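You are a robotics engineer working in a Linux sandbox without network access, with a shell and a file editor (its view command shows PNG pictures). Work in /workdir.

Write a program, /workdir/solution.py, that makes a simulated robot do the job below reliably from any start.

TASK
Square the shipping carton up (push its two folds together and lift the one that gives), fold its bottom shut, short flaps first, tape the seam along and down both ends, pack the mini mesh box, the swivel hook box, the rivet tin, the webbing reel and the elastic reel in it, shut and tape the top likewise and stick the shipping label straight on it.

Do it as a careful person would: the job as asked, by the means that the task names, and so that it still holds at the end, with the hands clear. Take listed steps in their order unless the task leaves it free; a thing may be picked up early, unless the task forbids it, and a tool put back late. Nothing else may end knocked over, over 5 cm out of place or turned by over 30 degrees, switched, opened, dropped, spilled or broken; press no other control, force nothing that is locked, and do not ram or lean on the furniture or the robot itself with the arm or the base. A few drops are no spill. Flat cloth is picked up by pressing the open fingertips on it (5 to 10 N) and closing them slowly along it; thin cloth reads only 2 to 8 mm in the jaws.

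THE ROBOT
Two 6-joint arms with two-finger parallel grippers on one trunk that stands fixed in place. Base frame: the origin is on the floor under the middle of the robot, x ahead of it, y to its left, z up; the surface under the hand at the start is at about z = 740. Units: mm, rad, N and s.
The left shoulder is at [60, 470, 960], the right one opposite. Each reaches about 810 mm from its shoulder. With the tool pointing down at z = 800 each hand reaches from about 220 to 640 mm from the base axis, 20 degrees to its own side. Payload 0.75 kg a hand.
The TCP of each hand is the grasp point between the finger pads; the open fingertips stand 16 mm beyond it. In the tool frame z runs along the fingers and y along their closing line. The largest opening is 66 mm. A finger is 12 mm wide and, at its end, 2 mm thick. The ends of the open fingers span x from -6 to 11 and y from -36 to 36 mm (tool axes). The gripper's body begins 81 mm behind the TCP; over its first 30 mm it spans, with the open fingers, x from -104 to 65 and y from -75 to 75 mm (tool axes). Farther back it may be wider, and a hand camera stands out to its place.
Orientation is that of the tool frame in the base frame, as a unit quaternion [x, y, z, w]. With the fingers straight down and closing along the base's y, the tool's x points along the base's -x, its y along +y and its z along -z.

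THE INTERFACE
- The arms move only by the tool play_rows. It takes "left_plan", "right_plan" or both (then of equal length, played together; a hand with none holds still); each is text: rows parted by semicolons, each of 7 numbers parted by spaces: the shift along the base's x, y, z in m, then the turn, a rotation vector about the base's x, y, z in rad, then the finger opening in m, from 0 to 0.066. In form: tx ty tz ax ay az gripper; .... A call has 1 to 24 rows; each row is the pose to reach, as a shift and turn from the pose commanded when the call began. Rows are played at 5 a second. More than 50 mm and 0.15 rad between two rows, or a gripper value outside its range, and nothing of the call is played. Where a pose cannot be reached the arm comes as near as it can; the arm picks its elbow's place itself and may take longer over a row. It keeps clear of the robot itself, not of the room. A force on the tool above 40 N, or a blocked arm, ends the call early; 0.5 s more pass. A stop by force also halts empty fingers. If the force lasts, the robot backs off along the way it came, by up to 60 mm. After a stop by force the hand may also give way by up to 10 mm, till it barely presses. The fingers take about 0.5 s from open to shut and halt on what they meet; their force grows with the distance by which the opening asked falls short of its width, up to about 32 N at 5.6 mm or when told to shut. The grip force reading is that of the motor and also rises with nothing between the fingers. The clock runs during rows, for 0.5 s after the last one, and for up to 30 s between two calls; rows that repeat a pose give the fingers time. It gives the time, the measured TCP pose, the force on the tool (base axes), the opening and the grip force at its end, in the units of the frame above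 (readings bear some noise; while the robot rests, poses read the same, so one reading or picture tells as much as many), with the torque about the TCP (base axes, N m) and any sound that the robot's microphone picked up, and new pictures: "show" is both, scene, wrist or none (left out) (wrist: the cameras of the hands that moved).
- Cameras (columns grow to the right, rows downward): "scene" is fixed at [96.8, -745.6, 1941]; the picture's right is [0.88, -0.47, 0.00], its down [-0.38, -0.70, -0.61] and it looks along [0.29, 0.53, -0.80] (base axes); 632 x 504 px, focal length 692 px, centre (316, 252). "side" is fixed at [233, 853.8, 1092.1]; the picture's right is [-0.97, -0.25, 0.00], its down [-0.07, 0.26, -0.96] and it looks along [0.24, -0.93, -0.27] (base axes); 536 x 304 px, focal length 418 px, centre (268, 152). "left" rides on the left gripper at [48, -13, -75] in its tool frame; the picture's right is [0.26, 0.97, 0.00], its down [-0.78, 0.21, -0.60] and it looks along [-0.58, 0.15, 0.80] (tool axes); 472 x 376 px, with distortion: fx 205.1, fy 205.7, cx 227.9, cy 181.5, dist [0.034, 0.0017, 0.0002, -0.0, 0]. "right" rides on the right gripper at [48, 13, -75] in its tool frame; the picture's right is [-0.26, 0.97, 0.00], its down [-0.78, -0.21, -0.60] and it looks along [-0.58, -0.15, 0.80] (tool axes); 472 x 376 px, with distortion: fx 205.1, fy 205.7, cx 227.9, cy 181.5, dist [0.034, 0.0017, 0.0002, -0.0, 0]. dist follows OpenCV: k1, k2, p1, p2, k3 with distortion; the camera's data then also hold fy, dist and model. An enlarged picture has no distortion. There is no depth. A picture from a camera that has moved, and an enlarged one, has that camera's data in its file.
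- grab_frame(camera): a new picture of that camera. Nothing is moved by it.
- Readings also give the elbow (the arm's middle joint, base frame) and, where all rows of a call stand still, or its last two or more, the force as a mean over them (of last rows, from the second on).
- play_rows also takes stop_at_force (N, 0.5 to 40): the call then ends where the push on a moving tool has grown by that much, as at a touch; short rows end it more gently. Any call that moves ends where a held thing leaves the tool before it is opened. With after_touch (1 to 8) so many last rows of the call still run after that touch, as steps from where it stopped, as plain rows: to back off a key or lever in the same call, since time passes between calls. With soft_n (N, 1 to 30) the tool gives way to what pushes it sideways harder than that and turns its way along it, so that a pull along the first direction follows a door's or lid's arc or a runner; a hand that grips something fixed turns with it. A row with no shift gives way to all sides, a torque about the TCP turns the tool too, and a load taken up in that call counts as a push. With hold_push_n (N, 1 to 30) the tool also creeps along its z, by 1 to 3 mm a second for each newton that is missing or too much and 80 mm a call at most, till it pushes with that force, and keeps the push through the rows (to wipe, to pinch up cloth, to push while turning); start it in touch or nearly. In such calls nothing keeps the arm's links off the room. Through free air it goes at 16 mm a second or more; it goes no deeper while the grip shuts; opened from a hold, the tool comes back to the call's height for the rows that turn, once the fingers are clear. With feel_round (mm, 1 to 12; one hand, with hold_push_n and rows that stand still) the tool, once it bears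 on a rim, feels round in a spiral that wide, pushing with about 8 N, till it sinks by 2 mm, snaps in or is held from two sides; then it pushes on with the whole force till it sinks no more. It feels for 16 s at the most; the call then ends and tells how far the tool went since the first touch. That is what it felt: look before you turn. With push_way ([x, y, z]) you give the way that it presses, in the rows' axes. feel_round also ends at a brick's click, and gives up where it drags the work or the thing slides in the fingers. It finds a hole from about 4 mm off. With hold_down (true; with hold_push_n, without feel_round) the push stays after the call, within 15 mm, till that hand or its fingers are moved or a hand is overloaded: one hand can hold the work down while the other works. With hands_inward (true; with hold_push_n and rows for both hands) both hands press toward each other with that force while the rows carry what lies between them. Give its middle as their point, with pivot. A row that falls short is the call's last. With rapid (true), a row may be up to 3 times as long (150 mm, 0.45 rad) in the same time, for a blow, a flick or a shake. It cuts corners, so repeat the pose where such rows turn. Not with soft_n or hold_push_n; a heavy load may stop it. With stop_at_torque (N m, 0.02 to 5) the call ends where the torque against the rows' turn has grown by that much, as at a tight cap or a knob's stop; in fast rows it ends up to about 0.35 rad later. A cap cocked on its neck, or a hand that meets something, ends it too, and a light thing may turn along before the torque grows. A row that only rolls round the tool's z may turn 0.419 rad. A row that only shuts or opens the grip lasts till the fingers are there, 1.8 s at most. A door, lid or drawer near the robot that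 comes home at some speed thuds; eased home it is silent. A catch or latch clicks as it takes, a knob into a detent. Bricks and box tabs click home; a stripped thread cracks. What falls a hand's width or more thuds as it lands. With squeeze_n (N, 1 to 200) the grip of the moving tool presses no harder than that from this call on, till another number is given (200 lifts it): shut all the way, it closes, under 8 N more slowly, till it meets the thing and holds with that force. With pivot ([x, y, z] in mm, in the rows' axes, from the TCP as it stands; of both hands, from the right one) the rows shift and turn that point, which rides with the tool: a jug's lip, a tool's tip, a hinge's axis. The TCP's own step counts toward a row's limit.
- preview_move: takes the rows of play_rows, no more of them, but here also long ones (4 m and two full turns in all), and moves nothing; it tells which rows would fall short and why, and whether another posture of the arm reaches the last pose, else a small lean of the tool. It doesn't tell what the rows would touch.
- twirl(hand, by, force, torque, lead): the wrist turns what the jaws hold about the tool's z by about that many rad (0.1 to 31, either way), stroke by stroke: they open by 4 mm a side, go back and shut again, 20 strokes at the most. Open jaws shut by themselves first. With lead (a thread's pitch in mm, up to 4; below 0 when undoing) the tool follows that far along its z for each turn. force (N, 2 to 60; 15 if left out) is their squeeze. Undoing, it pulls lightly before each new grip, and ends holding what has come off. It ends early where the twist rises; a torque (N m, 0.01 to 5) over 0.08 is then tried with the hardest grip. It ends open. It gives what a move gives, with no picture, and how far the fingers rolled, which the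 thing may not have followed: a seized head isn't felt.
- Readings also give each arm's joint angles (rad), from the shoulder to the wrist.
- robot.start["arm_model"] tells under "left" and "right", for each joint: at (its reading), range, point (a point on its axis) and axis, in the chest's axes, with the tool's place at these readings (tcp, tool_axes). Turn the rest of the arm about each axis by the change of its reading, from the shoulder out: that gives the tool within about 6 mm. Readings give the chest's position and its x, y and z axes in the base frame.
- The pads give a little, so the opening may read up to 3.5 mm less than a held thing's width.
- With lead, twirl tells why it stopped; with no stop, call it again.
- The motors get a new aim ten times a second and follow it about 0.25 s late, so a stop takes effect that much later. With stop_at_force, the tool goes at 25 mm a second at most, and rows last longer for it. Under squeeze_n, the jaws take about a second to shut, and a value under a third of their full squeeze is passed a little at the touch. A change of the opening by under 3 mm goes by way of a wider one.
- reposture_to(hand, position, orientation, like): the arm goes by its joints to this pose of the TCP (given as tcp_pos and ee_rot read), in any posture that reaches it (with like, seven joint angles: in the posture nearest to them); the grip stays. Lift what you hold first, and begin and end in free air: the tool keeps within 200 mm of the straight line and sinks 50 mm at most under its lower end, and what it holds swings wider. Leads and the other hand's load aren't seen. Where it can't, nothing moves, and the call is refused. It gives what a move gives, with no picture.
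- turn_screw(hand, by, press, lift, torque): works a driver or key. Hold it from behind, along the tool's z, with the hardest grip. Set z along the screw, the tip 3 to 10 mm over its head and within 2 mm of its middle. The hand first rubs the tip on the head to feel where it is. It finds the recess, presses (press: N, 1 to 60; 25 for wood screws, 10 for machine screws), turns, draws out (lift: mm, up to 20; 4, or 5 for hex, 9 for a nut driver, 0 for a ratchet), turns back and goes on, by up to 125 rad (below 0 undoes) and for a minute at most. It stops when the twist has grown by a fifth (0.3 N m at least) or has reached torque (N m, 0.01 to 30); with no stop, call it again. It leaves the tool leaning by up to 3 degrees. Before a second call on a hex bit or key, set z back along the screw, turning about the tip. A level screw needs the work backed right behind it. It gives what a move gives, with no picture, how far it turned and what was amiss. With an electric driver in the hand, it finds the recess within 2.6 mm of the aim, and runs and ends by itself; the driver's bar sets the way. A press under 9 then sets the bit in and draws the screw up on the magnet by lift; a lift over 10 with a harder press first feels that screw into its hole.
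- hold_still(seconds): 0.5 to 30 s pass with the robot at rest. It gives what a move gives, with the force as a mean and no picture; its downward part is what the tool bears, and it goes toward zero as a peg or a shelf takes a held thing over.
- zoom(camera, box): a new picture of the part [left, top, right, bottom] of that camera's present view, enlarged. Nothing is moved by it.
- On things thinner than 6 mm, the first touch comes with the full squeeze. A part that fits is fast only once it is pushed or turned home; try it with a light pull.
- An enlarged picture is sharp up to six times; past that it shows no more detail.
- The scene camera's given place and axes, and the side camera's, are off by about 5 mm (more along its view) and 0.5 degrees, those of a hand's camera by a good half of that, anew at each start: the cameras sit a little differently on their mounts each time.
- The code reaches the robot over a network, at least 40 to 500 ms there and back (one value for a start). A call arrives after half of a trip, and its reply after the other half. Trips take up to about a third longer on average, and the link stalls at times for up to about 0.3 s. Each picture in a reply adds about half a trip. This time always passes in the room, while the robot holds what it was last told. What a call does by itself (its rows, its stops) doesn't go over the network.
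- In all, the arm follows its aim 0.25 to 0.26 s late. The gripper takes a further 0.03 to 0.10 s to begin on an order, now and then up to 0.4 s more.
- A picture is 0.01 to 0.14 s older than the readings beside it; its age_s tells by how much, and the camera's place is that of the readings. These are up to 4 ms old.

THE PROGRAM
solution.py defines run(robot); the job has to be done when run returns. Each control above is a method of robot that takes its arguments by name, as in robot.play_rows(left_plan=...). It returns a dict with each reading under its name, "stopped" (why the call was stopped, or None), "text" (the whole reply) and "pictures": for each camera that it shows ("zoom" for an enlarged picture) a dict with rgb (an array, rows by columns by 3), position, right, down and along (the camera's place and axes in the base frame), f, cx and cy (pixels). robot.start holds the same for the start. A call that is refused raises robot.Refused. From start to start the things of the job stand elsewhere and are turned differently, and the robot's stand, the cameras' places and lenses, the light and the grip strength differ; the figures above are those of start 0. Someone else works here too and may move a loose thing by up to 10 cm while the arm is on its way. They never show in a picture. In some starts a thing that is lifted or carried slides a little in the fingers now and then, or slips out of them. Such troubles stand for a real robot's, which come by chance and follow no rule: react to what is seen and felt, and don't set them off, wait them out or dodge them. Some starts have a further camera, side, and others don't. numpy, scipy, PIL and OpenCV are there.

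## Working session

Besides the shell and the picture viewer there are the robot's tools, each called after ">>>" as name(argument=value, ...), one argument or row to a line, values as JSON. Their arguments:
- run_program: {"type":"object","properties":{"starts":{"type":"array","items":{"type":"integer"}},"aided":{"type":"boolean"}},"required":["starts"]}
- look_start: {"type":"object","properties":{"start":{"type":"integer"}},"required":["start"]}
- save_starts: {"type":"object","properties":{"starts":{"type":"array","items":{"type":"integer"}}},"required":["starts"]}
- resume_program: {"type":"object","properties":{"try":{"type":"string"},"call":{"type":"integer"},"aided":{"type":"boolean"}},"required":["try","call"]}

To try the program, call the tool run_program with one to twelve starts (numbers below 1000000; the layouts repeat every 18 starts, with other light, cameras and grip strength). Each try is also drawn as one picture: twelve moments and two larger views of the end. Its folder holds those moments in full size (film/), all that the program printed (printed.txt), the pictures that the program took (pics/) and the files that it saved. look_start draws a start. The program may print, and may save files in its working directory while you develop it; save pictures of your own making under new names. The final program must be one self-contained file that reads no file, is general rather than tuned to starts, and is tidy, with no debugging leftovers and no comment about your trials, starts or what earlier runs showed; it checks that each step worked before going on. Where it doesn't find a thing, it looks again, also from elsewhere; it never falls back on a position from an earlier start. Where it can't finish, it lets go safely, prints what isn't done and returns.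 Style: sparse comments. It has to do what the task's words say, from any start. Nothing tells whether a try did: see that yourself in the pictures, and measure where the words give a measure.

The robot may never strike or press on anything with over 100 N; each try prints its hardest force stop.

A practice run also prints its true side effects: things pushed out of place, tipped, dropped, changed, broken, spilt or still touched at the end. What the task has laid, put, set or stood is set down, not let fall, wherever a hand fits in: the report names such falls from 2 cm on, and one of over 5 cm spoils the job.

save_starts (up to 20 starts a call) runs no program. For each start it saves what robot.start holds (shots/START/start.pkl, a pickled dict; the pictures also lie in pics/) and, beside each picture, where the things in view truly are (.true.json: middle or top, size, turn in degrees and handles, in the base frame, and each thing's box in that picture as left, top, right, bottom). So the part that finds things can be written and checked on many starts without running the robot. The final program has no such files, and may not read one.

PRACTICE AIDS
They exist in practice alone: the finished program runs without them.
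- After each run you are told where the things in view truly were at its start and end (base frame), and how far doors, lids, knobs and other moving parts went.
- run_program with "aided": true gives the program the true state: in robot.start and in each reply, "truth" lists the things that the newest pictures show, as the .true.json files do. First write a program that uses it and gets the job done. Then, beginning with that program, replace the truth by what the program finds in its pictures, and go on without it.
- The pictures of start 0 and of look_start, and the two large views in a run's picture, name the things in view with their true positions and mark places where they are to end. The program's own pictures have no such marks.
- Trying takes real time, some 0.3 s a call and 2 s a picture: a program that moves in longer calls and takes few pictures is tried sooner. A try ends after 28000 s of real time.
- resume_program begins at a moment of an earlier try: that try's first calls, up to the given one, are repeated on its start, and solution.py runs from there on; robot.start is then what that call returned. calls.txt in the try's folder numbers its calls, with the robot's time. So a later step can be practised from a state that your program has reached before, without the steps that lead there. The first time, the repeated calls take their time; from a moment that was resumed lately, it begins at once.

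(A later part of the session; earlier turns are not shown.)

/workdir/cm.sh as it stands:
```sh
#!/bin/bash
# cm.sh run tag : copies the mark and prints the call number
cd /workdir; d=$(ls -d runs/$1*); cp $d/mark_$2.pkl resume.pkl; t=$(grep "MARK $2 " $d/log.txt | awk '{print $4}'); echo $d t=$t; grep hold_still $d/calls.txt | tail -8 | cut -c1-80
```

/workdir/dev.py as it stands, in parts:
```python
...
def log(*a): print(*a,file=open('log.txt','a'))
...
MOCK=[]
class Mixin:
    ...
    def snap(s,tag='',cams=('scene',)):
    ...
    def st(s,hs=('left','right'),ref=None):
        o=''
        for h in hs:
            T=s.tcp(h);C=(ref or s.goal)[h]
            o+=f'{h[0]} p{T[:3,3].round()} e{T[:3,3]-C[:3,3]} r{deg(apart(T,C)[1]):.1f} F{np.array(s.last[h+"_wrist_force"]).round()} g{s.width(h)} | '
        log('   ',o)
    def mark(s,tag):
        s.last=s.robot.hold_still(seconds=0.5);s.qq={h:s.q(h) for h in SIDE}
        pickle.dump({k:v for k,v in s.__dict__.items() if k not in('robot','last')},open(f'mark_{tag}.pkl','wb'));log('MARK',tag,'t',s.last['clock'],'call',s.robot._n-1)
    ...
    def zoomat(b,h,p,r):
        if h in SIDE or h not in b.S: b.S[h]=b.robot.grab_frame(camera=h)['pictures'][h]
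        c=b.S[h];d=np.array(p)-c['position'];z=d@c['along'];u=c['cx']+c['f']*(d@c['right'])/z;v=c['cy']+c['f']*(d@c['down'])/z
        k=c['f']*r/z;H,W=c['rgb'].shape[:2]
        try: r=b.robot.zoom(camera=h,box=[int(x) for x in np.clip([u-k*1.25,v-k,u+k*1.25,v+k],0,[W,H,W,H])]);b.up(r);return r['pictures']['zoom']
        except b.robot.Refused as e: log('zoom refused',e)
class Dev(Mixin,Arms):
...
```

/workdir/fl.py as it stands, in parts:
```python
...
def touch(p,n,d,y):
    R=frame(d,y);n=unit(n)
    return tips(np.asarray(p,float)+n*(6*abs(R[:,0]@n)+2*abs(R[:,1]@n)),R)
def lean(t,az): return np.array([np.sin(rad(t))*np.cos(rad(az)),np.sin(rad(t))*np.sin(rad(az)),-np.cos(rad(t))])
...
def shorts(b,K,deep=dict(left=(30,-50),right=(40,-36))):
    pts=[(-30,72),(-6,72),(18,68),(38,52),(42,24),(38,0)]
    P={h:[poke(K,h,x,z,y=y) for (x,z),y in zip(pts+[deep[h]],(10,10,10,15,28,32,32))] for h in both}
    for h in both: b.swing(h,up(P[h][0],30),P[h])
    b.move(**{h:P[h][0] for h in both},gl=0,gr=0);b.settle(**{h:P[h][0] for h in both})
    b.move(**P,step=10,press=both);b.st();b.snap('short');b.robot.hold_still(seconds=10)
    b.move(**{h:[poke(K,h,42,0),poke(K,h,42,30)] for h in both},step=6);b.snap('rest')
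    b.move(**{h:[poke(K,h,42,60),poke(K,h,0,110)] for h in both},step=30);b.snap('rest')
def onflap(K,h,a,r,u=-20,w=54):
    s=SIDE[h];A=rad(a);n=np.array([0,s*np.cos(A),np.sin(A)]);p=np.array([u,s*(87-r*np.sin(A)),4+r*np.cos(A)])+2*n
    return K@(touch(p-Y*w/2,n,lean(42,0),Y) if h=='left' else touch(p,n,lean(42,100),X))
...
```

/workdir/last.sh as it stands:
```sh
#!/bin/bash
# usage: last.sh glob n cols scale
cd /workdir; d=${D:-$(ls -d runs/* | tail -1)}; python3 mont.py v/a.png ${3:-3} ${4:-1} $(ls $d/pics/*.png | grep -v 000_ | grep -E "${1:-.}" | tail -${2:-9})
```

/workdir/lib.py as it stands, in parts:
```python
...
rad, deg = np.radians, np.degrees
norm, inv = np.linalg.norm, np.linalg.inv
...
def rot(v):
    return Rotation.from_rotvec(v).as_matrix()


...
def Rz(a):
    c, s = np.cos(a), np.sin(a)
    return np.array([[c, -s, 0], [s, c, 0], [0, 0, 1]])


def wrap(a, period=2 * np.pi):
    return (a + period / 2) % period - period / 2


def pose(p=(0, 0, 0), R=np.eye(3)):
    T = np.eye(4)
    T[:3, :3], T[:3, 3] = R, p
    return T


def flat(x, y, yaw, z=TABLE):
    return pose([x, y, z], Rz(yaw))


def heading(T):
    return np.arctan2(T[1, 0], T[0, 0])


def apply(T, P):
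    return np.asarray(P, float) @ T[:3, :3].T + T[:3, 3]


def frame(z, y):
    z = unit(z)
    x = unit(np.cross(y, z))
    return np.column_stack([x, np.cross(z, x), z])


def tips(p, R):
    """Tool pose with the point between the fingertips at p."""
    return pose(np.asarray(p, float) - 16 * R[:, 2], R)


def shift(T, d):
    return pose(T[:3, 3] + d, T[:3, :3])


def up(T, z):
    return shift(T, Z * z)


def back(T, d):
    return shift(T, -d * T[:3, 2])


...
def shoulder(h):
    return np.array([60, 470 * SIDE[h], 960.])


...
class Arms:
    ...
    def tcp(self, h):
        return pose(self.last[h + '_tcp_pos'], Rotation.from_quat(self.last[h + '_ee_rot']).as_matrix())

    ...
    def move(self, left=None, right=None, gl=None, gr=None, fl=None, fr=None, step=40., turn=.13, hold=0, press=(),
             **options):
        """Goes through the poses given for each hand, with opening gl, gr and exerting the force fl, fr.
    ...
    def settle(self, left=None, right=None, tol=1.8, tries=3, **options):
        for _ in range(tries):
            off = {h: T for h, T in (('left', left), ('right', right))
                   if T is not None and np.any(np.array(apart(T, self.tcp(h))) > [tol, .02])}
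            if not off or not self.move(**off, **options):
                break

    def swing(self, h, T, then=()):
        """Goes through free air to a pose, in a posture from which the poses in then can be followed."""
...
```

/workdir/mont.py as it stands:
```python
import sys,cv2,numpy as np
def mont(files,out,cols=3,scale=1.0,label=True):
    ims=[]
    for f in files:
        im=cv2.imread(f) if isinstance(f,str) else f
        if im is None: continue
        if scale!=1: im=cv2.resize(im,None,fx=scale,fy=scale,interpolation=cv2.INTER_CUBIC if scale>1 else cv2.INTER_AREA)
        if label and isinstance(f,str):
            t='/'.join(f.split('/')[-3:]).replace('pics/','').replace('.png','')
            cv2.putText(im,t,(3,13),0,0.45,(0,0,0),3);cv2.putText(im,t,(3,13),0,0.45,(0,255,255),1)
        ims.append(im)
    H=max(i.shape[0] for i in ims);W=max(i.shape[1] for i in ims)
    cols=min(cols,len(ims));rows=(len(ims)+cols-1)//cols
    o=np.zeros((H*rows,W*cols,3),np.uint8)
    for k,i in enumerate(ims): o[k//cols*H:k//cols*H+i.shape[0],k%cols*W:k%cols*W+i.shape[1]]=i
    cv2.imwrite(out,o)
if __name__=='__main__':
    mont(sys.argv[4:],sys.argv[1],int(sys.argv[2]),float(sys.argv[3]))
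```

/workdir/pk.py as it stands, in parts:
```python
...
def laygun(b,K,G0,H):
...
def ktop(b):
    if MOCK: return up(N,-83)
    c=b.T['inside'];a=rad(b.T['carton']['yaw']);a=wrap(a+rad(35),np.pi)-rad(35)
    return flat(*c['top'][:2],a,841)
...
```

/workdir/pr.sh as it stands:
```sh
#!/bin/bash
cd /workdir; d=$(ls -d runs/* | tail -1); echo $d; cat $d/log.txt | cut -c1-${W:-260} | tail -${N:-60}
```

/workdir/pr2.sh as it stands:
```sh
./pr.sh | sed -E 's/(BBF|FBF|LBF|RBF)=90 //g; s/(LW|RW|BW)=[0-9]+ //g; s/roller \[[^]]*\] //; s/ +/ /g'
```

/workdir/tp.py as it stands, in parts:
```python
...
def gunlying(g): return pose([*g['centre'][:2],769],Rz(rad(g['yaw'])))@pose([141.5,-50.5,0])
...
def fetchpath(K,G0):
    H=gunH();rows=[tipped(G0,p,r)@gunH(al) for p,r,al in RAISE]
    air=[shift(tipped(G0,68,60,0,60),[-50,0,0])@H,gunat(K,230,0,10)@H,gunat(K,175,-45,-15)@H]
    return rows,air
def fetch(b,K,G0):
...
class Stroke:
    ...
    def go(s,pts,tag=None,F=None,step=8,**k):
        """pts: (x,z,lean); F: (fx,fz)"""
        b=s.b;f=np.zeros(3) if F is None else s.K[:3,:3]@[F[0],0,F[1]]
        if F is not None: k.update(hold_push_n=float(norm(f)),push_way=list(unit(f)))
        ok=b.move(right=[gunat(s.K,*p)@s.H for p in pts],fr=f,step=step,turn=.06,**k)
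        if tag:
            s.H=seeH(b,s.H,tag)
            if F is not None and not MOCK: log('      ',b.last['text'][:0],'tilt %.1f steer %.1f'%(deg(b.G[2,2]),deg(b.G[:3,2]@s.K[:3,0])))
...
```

>>> resume_program(
  try="062_start13",
  call=200,
  aided=true,
)

```text
start 13: the program ran to its end; ended at 353 s after 73 calls; force stops 0; side effects: none; picture: runs/064_start13/film.png
truly, at the start (base frame, mm): shipping carton middle [465.0, 38.0, 742.0], turned -100.0 degrees; mini mesh box middle [406.0, 343.0, 762.0], turned 97.0 degrees; shipping carton inside top [421.0, 46.0, 828.0], turned -100.0 degrees; swivel hook box middle [496.0, 309.0, 757.0], turned 97.0 degrees; rivet tin middle [484.0, 410.0, 756.0], turned 97.0 degrees; webbing reel middle [583.0, 314.0, 759.0], turned 97.0 degrees; elastic reel middle [571.0, 413.0, 765.0], turned 97.0 degrees; shipping label middle [672.0, -316.0, 815.0], turned -122.0 degrees; picking tray middle [496.0, 354.0, 746.0], turned 97.0 degrees; shipping carton back bottom flap middle [342.0, -112.0, 752.0], turned to 0.0 degrees (shut 90.0, open 0.0); shipping carton front bottom flap middle [373.0, 55.0, 742.0], turned to 0.0 degrees (shut 90.0, open 0.0); shipping carton back wall middle [435.0, -129.0, 752.0], turned to 178.0 degrees (shut 90.0, open 0.0); shipping carton left bottom flap middle [383.0, 89.0, 749.0], turned to 0.0 degrees (shut 90.0, open 0.0); shipping carton left wall middle [471.0, 73.0, 749.0], turned to 2.0 degrees (shut 90.0, open 0.0); shipping carton left top flap middle [560.0, 57.0, 749.0], turned to 0.0 degrees (shut 90.0, open 0.0); shipping carton back top flap middle [527.0, -146.0, 752.0], turned to 0.0 degrees (shut 90.0, open 0.0)
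truly, at the end (base frame, mm): shipping carton middle [330.0, -78.0, 792.0], turned 148.0 degrees; mini mesh box middle [406.0, 343.0, 762.0], turned 97.0 degrees; shipping carton inside top [375.0, -4.0, 748.0], turned 148.0 degrees; swivel hook box middle [496.0, 309.0, 757.0], turned 97.0 degrees; rivet tin middle [484.0, 410.0, 756.0], turned 97.0 degrees; webbing reel middle [583.0, 314.0, 759.0], turned 97.0 degrees; elastic reel middle [571.0, 413.0, 765.0], turned 97.0 degrees; shipping label middle [672.0, -316.0, 815.0], turned -122.0 degrees; shipping carton back top flap middle [431.0, 96.0, 876.0], turned to -40.2 degrees (shut 90.0, open 0.0); shipping carton front top flap middle [314.0, -103.0, 875.0], turned to -42.8 degrees (shut 90.0, open 0.0); shipping carton left top flap middle [477.0, -67.0, 882.0], turned to 0.0 degrees (shut 90.0, open 0.0); shipping carton right top flap middle [269.0, 61.0, 882.0], turned to -0.1 degrees (shut 90.0, open 0.0); shipping carton back wall middle [417.0, 72.0, 792.0], turned to 91.6 degrees (shut 90.0, open 0.0); shipping carton left wall middle [477.0, -67.0, 792.0], turned to 88.4 degrees (shut 90.0, open 0.0); shipping carton back bottom flap middle [394.0, 35.0, 742.0], turned to 90.0 degrees (shut 90.0, open 0.0); shipping carton right wall middle [269.0, 61.0, 792.0], turned to 88.4 degrees (shut 90.0, open 0.0)
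truly, parts that move: shipping carton back bottom flap turns from 90 (shut) to 0 (open) degrees: 0 at the start, 0 to 90.3 on the way, 90 at the end; shipping carton front bottom flap turns from 90 (shut) to 0 (open) degrees: 0 at the start, 0 to 90.2 on the way, 90.1 at the end; shipping carton back wall turns from 90 (shut) to 0 (open) degrees: 178 at the start, 91.6 to 178 on the way, 91.6 at the end; shipping carton left bottom flap turns from 90 (shut) to 0 (open) degrees: 0 at the start, 0 to 90 on the way, 89.9 at the end; shipping carton left wall turns from 90 (shut) to 0 (open) degrees: 2 at the start, 2 to 88.4 on the way, 88.4 at the end; shipping carton left top flap turns from 90 (shut) to 0 (open) degrees: 0 at the start, 0 to 0 on the way, 0 at the end; shipping carton back top flap turns from 90 (shut) to 0 (open) degrees: 0 at the start, -71.9 to 1.4 on the way, -40.2 at the end; shipping carton right bottom flap turns from 90 (shut) to 0 (open) degrees: 90 at the start, 89.8 to 90 on the way, 89.8 at the end
```

```bash
cd /workdir && W=300 N=90 ./pr2.sh; ./last.sh 'scene' 20 5 .6
```

```text
runs/064_start13
resumed
[] t=249.7 carton[ 346 -110 876]y-31.0t90 
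[above] t=262.8 carton[ 346 -110 876]y-31.0t90 
 inK [ 369.7 -253.2 -160.1] H [-209.6 34.1 0.4] alpha 42 pry 1 []
 r p[ 427. -394. 904.] e[0. 0. 0.] r0.0 F[-4. -0. -5.] g21.5 | 
[foot] t=264.1 carton[ 346 -110 876]y-31.0t90 
 inK [ 376. -245.4 -161. ] H [-208.6 34.4 0.5] alpha 40 pry 1 []
 r p[ 430. -393. 895.] e[1. 1.5 4.1] r1.1 F[-1. 1. 4.] g21.8 | 
[flat] t=268.7 carton[ 346 -110 876]y-31.0t90 
 inK [ 362.1 -254.9 -154.7] H [-202.5 32.4 7.6] alpha 1 pry 1 []
 r p[ 373. -392. 778.] e[ 1.6 -2.5 5.5] r1.2 F[ 2. -1. 2.] g22.5 | 
[laid] t=271.3 blue tape gun[ 435 -379 769]y-5.0t0 carton[ 346 -110 876]y-31.0t90 
MARK laid t 272.4 call 16
 l p[456. 70. 862.] e[0. 0. 0.] r0.0 F[-8. 5. 2.] g66.2 | r p[ 335. -146. 863.] e[0. 0. 0.] r0.0 F[-5. -2. 2.] g0.0 | 
 l p[452. 55. 865.] e[5.5 0.8 2.6] r1.1 F[9. 6. 2.] g66.1 | r p[ 350. -126. 863.] e[ 4.6 3.5 -0.5] r0.3 F[-10. -13. 3.] g0.0 | 
[pinched] t=287.1 carton[ 352 -113 876]y-30.0t90 
 l p[445. 61. 926.] e[ 3.3 -0.8 -5.6] r1.2 F[14. 4. -4.] g66.0 | r p[ 346. -119. 931.] e[ 5.4 3.9 -2.8] r0.5 F[ -4. -10. -5.] g0.0 | 
[turn] t=288.9 carton[ 353 -107 927]y-27.0t89 
 l p[437. 70. 930.] e[ 2.1 -4.5 5.4] r1.8 F[ 0. 11. 2.] g66.0 | r p[326. -97. 935.] e[-3. 8.9 0.4] r1.4 F[-2. -8. -1.] g0.0 | 
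[turn] t=292.0 carton[325 -83 915]y160.0t89 FTF=2 
 l p[430. 88. 830.] e[-0.9 1.1 -1.1] r3.6 F[ 6. 12. 2.] g66.0 | r p[320. -83. 833.] e[2.8 5.9 1.7] r0.3 F[ -6. -10. 3.] g0.0 | 
[turn] t=296.2 carton[341 -82 806]y148.0t90 
 l p[424. 84. 820.] e[-6. -2. -2.2] r0.7 F[-1. 15. 2.] g66.0 | r p[317. -88. 824.] e[0.5 0.9 2.1] r0.6 F[-4. -9. 2.] g0.0 | 
[down] t=297.5 carton[337 -85 800]y149.0t90 
[rel] t=298.8 carton[324 -90 792]y147.0t90 
MARK flip t 301.7 call 39
[382. -5. 841.] -33.00000000000002
 l p[415. 54. 932.] e[0. 0. 0.] r0.0 F[ 1. -1. 2.] g0.1 | r p[332. -80. 874.] e[ 0.3 -0.3 -0.9] r0.6 F[1. 2. 6.] g2.3 | 
[in] t=315.6 carton[330 -79 792]y148.0t90 
 l p[436. 91. 926.] e[ 0.3 3.5 -1. ] r0.7 F[ 3. -11. -1.] g0.1 | r p[332. -80. 874.] e[ 0.1 -0.5 -1. ] r0.6 F[4. 7. 8.] g2.5 | 
[20] t=318.2 BTF=-20 carton[330 -79 792]y148.0t90 
 l p[451. 121. 879.] e[-10.8 -7.1 2.7] r1.1 F[-2. -3. 7.] g0.1 | r p[332. -80. 874.] e[ 0.2 -0.6 -1.1] r0.5 F[ 5. 6. 11.] g2.5 | 
[end] t=321.3 BTF=-71 carton[330 -79 792]y148.0t90 
[far] t=332.1 BTF=-40 carton[330 -79 792]y148.0t90 
[in] t=337.2 BTF=-40 carton[330 -79 792]y148.0t90 
 l p[420. 70. 849.] e[-1. 4.2 0.7] r0.6 F[ 0. -8. 0.] g0.1 | r p[322. -96. 929.] e[-1.7 -0.7 0.9] r0.8 F[ 8. 12. -2.] g0.0 | 
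[20] t=340.2 BTF=-40 carton[330 -78 792]y148.0t90 FTF=-18 
 l p[420. 70. 849.] e[-1.4 4.4 0.9] r0.6 F[ 3. -8. 1.] g0.1 | r p[ 296. -136. 880.] e[-1.2 -1.1 4.6] r0.5 F[2. 0. 7.] g0.0 | 
[end] t=343.3 BTF=-40 carton[330 -78 792]y148.0t90 FTF=-75 
[flared] t=352.3 BTF=-40 carton[330 -78 792]y148.0t90 FTF=-43 
MARK flare t 353.4 call 73
```

View /workdir/v/a.png

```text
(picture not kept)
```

```bash
cd /workdir
./cm.sh 064 flare; cat >> pk.py <<'E'
ITEMS={'swivel hook box':(48,26,-26,-10,748,8,18),'rivet tin':(52,24,26,-10,748,8,17),'mini mesh box':(52,36,0,0,744,4,22),'webbing reel':(56,30,0,-31,780,8,20),'elastic reel':(52,42,0,31,780,0,20)}
def reachable(T,p,limit=560):
    """T rolled about the point p toward the left shoulder's side until the wrist is near enough"""
    for a in range(0,40,2):
        R=rot(T[:3,0]*rad(a));R=R if (R@T[:3,2]-T[:3,2])@(p-shoulder('left'))>0 else R.T
        M=pose(p+R@(T[:3,3]-p),R@T[:3,:3])
        if norm(back(M,200)[:3,3]-shoulder('left'))<limit: return M
    return M
def grasp(p,az,l):
    """tips at p, wrist cam toward azimuth az, leaning l away from it"""
    return tips(p,Rz(az)@frame(lean(l,180),-Y))
def pack(b,K,name):
    w,ht,u,y,floor,l,depth=ITEMS[name];t=b.T[name];c=np.array([*t['centre'][:2],744+ht-depth]);home=np.arctan2(*(shoulder('left')-c)[1::-1])
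    az=home+wrap(rad(t['yaw'])+(0 if 'box' in name else np.pi/4*0)-home,np.pi)
    T=grasp(c,az,l);high=lambda T,z:reachable(up(T,z),up(T,z)[:3,3])
    b.swing('left',high(T,110));b.move(left=up(T,45),gl=66);b.settle(left=up(T,45));b.move(left=T,step=15);b.settle(left=T)
    b.watch=[name];b.move(gl=0,hold=4,squeeze_n=20,press=both);b.st(['left'])
    def at(u,y,z,l=l):
        p=apply(K,[u,y,0])*[1,1,0]+Z*z;return reachable(grasp(p,heading(K)+np.pi/2,l),p)
    z=floor+ht-depth
    b.move(left=[up(T,50),high(T,190)]);b.snap('lifted');b.st(['left'])
    b.move(left=[at(-30,90,975),at(-5,y,935)]);b.move(left=at(u/2,y,860),step=20);b.snap('in',['scene','left']);b.move(left=at(u,y,z+14),step=15);b.settle(left=at(u,y,z+14))
    log('roll',deg(np.arcsin(b.goal['left'][2,1])))
    b.move(fl=-2*Z,hold=7,hold_push_n=2,push_way=[0,0,-1]);log('down',apply(b.tcp('left'),[0,0,16])[2]-z);b.snap('down',['scene','left'])
    b.move(gl=min(66,w+12),fl=0,hold=3);b.move(left=back(b.goal['left'],depth+14),step=12);b.snap('free',['scene','left'])
    if u:
        s=np.sign(u);b.move(left=at(-s*16,y,floor+ht+14),gl=0,hold=2);b.move(left=at(-s*16,y,floor+10),step=12)
        b.move(left=at(s*20,y,floor+10),step=10);b.move(gl=66,hold=3);b.move(left=at(s*10,y,floor+50),step=15);b.snap('pushed',['scene','left'])
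    b.move(left=[at(0,y,860),at(-5,y,935),at(-30,90,975)])
    if not MOCK: log('inK',apply(inv(K),b.T[name]['centre']))
E
cat > solution.py <<'E'
import sys
sys.path.insert(0,'/workdir')
from pk import *
@guard
def run(robot):
    b=Dev(robot);b.snap()
    K=ktop(b);log(K[:3,3],deg(heading(K)))
    b.move(right=pose([330,-280,1020],b.goal['right'][:3,:3]))
    for n in ITEMS: pack(b,K,n)
    b.watch=['carton',*ITEMS];b.snap('packed',['scene','left']);b.zoomat('scene',K[:3,3],170);b.mark('packed')
E
python3 mock.py
```

```text
runs/064_start13 t=353.4
171 231.3 s hold_still
181 240.3 s hold_still
200 249.7 s hold_still
216 272.4 s hold_still
239 301.7 s hold_still
255 326.9 s hold_still
269 348.9 s hold_still
273 353.4 s hold_still
t 182 calls 116
```

>>> resume_program(
  try="064_start13",
  call=273,
  aided=true,
)

```text
start 13: the program ran to its end; ended at 488 s after 133 calls; force stops 0; side effects: none; picture: runs/065_start13/film.png
truly, at the start (base frame, mm): shipping carton middle [465.0, 38.0, 742.0], turned -100.0 degrees; mini mesh box middle [406.0, 343.0, 762.0], turned 97.0 degrees; shipping carton inside top [421.0, 46.0, 828.0], turned -100.0 degrees; swivel hook box middle [496.0, 309.0, 757.0], turned 97.0 degrees; rivet tin middle [484.0, 410.0, 756.0], turned 97.0 degrees; webbing reel middle [583.0, 314.0, 759.0], turned 97.0 degrees; elastic reel middle [571.0, 413.0, 765.0], turned 97.0 degrees; shipping label middle [672.0, -316.0, 815.0], turned -122.0 degrees; picking tray middle [496.0, 354.0, 746.0], turned 97.0 degrees; shipping carton back bottom flap middle [342.0, -112.0, 752.0], turned to 0.0 degrees (shut 90.0, open 0.0); shipping carton front bottom flap middle [373.0, 55.0, 742.0], turned to 0.0 degrees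 (shut 90.0, open 0.0); shipping carton back wall middle [435.0, -129.0, 752.0], turned to 178.0 degrees (shut 90.0, open 0.0); shipping carton left bottom flap middle [383.0, 89.0, 749.0], turned to 0.0 degrees (shut 90.0, open 0.0); shipping carton left wall middle [471.0, 73.0, 749.0], turned to 2.0 degrees (shut 90.0, open 0.0); shipping carton left top flap middle [560.0, 57.0, 749.0], turned to 0.0 degrees (shut 90.0, open 0.0); shipping carton back top flap middle [527.0, -146.0, 752.0], turned to 0.0 degrees (shut 90.0, open 0.0)
truly, at the end (base frame, mm): shipping carton middle [328.0, -78.0, 792.0], turned 149.0 degrees; mini mesh box middle [378.0, -10.0, 763.0], turned 59.0 degrees; shipping carton inside top [373.0, -3.0, 748.0], turned 149.0 degrees; swivel hook box middle [302.0, 16.0, 760.0], turned 69.0 degrees; rivet tin middle [446.0, -60.0, 759.0], turned 64.0 degrees; webbing reel middle [509.0, 316.0, 759.0], turned 98.0 degrees; elastic reel middle [394.0, 14.0, 803.0], turned 59.0 degrees; shipping label middle [672.0, -316.0, 815.0], turned -122.0 degrees; shipping carton back top flap middle [428.0, 97.0, 876.0], turned to -40.3 degrees (shut 90.0, open 0.0); shipping carton right top flap middle [266.0, 60.0, 882.0], turned to -0.1 degrees (shut 90.0, open 0.0); shipping carton left top flap middle [475.0, -65.0, 882.0], turned to 0.0 degrees (shut 90.0, open 0.0); shipping carton back wall middle [413.0, 74.0, 792.0], turned to 91.6 degrees (shut 90.0, open 0.0); shipping carton front top flap middle [313.0, -103.0, 875.0], turned to -42.7 degrees (shut 90.0, open 0.0); shipping carton right wall middle [266.0, 60.0, 792.0], turned to 88.4 degrees (shut 90.0, open 0.0); shipping carton back bottom flap middle [391.0, 36.0, 742.0], turned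 to 90.0 degrees (shut 90.0, open 0.0); shipping carton left wall middle [475.0, -65.0, 792.0], turned to 88.4 degrees (shut 90.0, open 0.0)
truly, parts that move: shipping carton back bottom flap turns from 90 (shut) to 0 (open) degrees: 0 at the start, 0 to 90.3 on the way, 90 at the end; shipping carton front bottom flap turns from 90 (shut) to 0 (open) degrees: 0 at the start, 0 to 90.2 on the way, 90 at the end; shipping carton back wall turns from 90 (shut) to 0 (open) degrees: 178 at the start, 91.6 to 178 on the way, 91.6 at the end; shipping carton left bottom flap turns from 90 (shut) to 0 (open) degrees: 0 at the start, 0 to 90 on the way, 89.7 at the end; shipping carton left wall turns from 90 (shut) to 0 (open) degrees: 2 at the start, 2 to 88.4 on the way, 88.4 at the end; shipping carton left top flap turns from 90 (shut) to 0 (open) degrees: 0 at the start, 0 to 0 on the way, 0 at the end; shipping carton back top flap turns from 90 (shut) to 0 (open) degrees: 0 at the start, -72.2 to 1.4 on the way, -40.3 at the end; shipping carton right bottom flap turns from 90 (shut) to 0 (open) degrees: 90 at the start, 89.7 to 90 on the way, 89.7 at the end
```

```bash
cd /workdir && W=300 N=90 ./pr2.sh | sed -E 's/(BTF|FTF)=-4[03] //g'; ./last.sh 'left|zoom' 20 5 .7
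```

```text
runs/065_start13
resumed
[] t=354.2 carton[331 -79 792]y149.0t90 
[382. -5. 841.] -30.999999999999993
 l p[497. 311. 767.] e[1.3 0.1 0. ] r0.2 F[-0. 1. 1.] g48.0 | 
[lifted] t=366.3 swivel hook box[502 306 950]y97.0t0 
 l p[502. 311. 959.] e[0. 0. 0.] r0.0 F[ 0. -1. -4.] g48.0 | 
[in] t=370.3 swivel hook box[365 -10 871]y60.0t2 
roll -0.1931407764821602
down 0.1336769154436297
[down] t=375.3 swivel hook box[350 -5 763]y59.0t1 
[free] t=378.0 swivel hook box[351 -6 759]y59.0t5 
[pushed] t=384.6 swivel hook box[301 17 760]y69.0t0 
inK [-80.8 -22.9 -81. ]
 l p[483. 412. 766.] e[0.3 0.4 0. ] r0.1 F[-2. 0. 2.] g50.3 | 
[lifted] t=396.4 rivet tin[489 409 947]y96.0t1 
 l p[488. 413. 956.] e[0. 0. 0.] r0.0 F[ 1. -1. -4.] g50.3 | 
[in] t=400.8 rivet tin[383 -22 868]y60.0t10 
roll 9.991208059132168
down 0.9117974134654787
[down] t=405.9 rivet tin[395 -34 763]y60.0t10 
[free] t=408.7 rivet tin[396 -35 759]y59.0t0 
[pushed] t=415.4 rivet tin[446 -60 759]y64.0t0 
inK [ 83.2 -14.2 -82. ]
 l p[406. 344. 774.] e[ 0. -0.2 0.2] r0.4 F[-4. 2. 1.] g51.2 | 
[lifted] t=426.7 mini mesh box[408 336 952]y96.0t0 
 l p[409. 340. 963.] e[0. 0. 0.] r0.0 F[ 0. 0. -4.] g51.2 | 
[in] t=430.7 mini mesh box[379 -9 866]y58.0t6 
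roll 4.3300744130486954
down 0.08539698378910998
[down] t=434.8 mini mesh box[378 -10 763]y59.0t4 
[free] t=437.5 mini mesh box[378 -10 763]y59.0t4 
inK [ -0.9 -6.3 -78. ]
 l p[582. 317. 769.] e[-0.6 -0.7 -1.1] r0.4 F[-8. 2. 1.] g22.8 | 
[lifted] t=448.7 webbing reel[509 316 759]y98.0t0 
 l p[592. 315. 960.] e[0. 0. 0.] r0.0 F[ 1. -0. -3.] g0.0 | 
[in] t=453.1 webbing reel[509 316 759]y98.0t0 
roll 6.501607909749925
down -0.5632150195366421
[down] t=459.2 webbing reel[509 316 759]y98.0t0 
[free] t=461.9 webbing reel[509 316 759]y98.0t0 
inK [-56.5 340.6 -82. ]
 l p[571. 414. 784.] e[-0.2 0.5 0.1] r0.2 F[-6. 1. 1.] g47.7 | 
[lifted] t=474.4 elastic reel[578 411 954]y96.0t0 
 l p[578. 412. 972.] e[0. 0. 0.] r0.0 F[ 1. 1. -3.] g47.8 | 
[in] t=478.8 elastic reel[394 18 857]y59.0t3 
roll 2.116707038796296
down 3.31668059050412
[down] t=482.3 elastic reel[395 13 804]y59.0t2 
[free] t=485.0 elastic reel[394 14 803]y59.0t4 
inK [ 0.5 22.5 -38. ]
[packed] t=486.8 carton[328 -78 792]y149.0t90 elastic reel[394 14 803]y59.0t4 mini mesh box[378 -10 763]y59.0t4 rivet tin[446 -60 759]y64.0t0 swivel hook box[302 16 760]y69.0t0 webbing reel[509 316 759]y98.0t0 
MARK packed t 488.1 call 133
```

View /workdir/v/a.png

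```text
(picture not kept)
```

```bash
cd /workdir
./cm.sh 065 packed; cat >> pk.py <<'E'
def B(K,z): return K@touch([10,58,z],Z,lean(45,-80),Rz(rad(-80))@Y)
def toplongs(b,K):
    L=lambda *p:[onflap(K,'left',*x) for x in p];R=lambda *p:[onflap(K,'right',*x) for x in p];y=K[:3,1]
    r0,l0=shift(R((-45,66,30))[0],-28*y),shift(L((-45,64))[0],30*y)
    b.move(left=shift(up(b.goal['left'],30),70*y))
    b.swing('right',up(r0,90),[r0]+R((0,62,30),(90,62,30)));b.swing('left',up(l0,100),[l0]+L((0,64),(90,62))+[B(K,35),B(K,5)])
    b.move(left=l0,right=r0,gl=54,gr=0);b.settle(left=l0,right=r0)
    b.move(right=R(*[(a,64,30) for a in (-45,-20,0)]),step=12,press=both);b.snap('near0')
    b.move(right=R(*[(a,62,30) for a in (25,45,65,90)]),step=10,press=both);b.move(fr=-5*Z);b.st();b.snap('near')
    b.move(left=L(*[(a,64) for a in (-45,-20,0,20,40,55,72)],(90,62)),step=10,press=both);b.move(fl=-7*Z);b.st();b.snap('far')
    b.move(right=back(b.goal['right'],100),fr=0);b.snap('hold');b.st();b.zoomat('scene',K[:3,3],200)
def tape(b,K,G0):
    S=Stroke(b,K,fetch(b,K,G0))
    S.go([(150,-40,0)],'near');S.go([(138,-40,0)])
    S.go([(136,-40,0)],None,(-4,0),hold=5)
    S.go([(136,-8,0)],'wall',(-4,0))
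    S.go([(137,30,0),(108,32,0)]);S.go([(108,20,0)],'over')
    S.go([(108,17,0)],'touch',(0,-5),hold=5)
    S.go([(75,17,0)],None,(0,-5));S.go([(50,17,0)],'top',(0,-5))
    L=b.tcp('left');b.move(left=up(L,25),fl=0,step=15);b.move(left=[shift(up(L,35),55*K[:3,1]),B(K,35)]);b.move(left=B(K,8),step=10);b.move(fl=-10*Z,hold=6,hold_push_n=8,push_way=[0,0,-1],hold_down=True);b.st();b.snap('beside')
    S.go([(0,17,10)],None,(0,-5));S.go([(-55,17,25)],None,(0,-5));S.go([(-108,17,40)],'top',(0,-5))
    S.go([(-108,24,40),(-142,22,48),(-142,-15,48)],'off')
    S.go([(-136,-15,48)],'touch',(4,0),hold=5);S.go([(-136,-48,48)],'down',(4,0))
    S.go([(-136,-52,38),(-139,-52,28)],'tilt',(4,0));S.go([(-160,-50,28),(-175,40,35)],'away',step=15);b.zoomat('side',apply(K,[-130,0,-20]),70)
    b.move(left=[up(b.tcp('left'),20),shift(up(b.tcp('left'),70),70*K[:3,1])],fl=0)
    laygun(b,K,G0,S.H)
E
sed -i 's/air=\[shift(tipped(G0,68,60,0,60),\[-50,0,0\])@H,gunat(K,230,0,10)@H,gunat(K,175,-45,-15)@H\]/air=[shift(tipped(G0,68,60,0,60),[-50,0,0])@H,gunat(K,230,0,10)@H,gunat(K,170,-30,0)@H]/' tp.py
cat > solution.py <<'E'
import sys
sys.path.insert(0,'/workdir')
from pk import *
@guard
def run(robot):
    b=Dev(robot);b.snap('',['left','scene'])
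    K=ktop(b);log(K[:3,3],deg(heading(K)))
    pack(b,K,'webbing reel');b.watch=['carton',*ITEMS];b.snap('packed',['scene','left']);b.mark('packed')
    K=ktop(b);b.watch=['carton','elastic reel','webbing reel'];shorts(b,K);b.mark('sh');b.watch=['carton']
    toplongs(b,K);b.mark('lo');b.snap('',['left']);log(b.T['inside'],b.T['carton'])
    if not MOCK: c=b.T['carton'];K=flat(*c['centre'][:2],wrap(rad(c['yaw']+35),np.pi)-rad(35),841)@pose([0,87,0])
    tape(b,K,gunlying(dict(centre=[435,-379],yaw=-5)));b.zoomat('scene',K[:3,3],200);b.mark('taped')
E
python3 mock.py
```

```text
runs/065_start13 t=488.1
181 240.3 s hold_still
200 249.7 s hold_still
216 272.4 s hold_still
239 301.7 s hold_still
255 327.7 s hold_still
269 349.8 s hold_still
273 354.2 s hold_still
406 488.1 s hold_still
Traceback (most recent call last):
  File "/workdir/dev.py", line 49, in run
    try: f(robot)
         ~^^^^^^^
  File "/workdir/solution.py", line 10, in run
    toplongs(b,K);b.mark('lo');b.snap('',['left']);log(b.T['inside'],b.T['carton'])
    ~~~~~~~~^^^^^
  File "/workdir/pk.py", line 85, in toplongs
    b.swing('right',up(r0,90),[r0]+R((0,62,30),(90,62,30)));b.swing('left',up(l0,100),[l0]+L((0,64),(90,62))+[B(K,35),B(K,5)])
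                                                            ~~~~~~~^^^^^^^^^^^^^^^^^^^^^^^^^^^^^^^^^^^^^^^^^^^^^^^^^^^^^^^^^^^
  File "/workdir/lib.py", line 304, in swing
    raise Failed('the %s hand cannot reach %s' % (h, T[:3, 3].round()))
lib.Failed: the left hand cannot reach [425. 132. 998.]

t 111 calls 38
```

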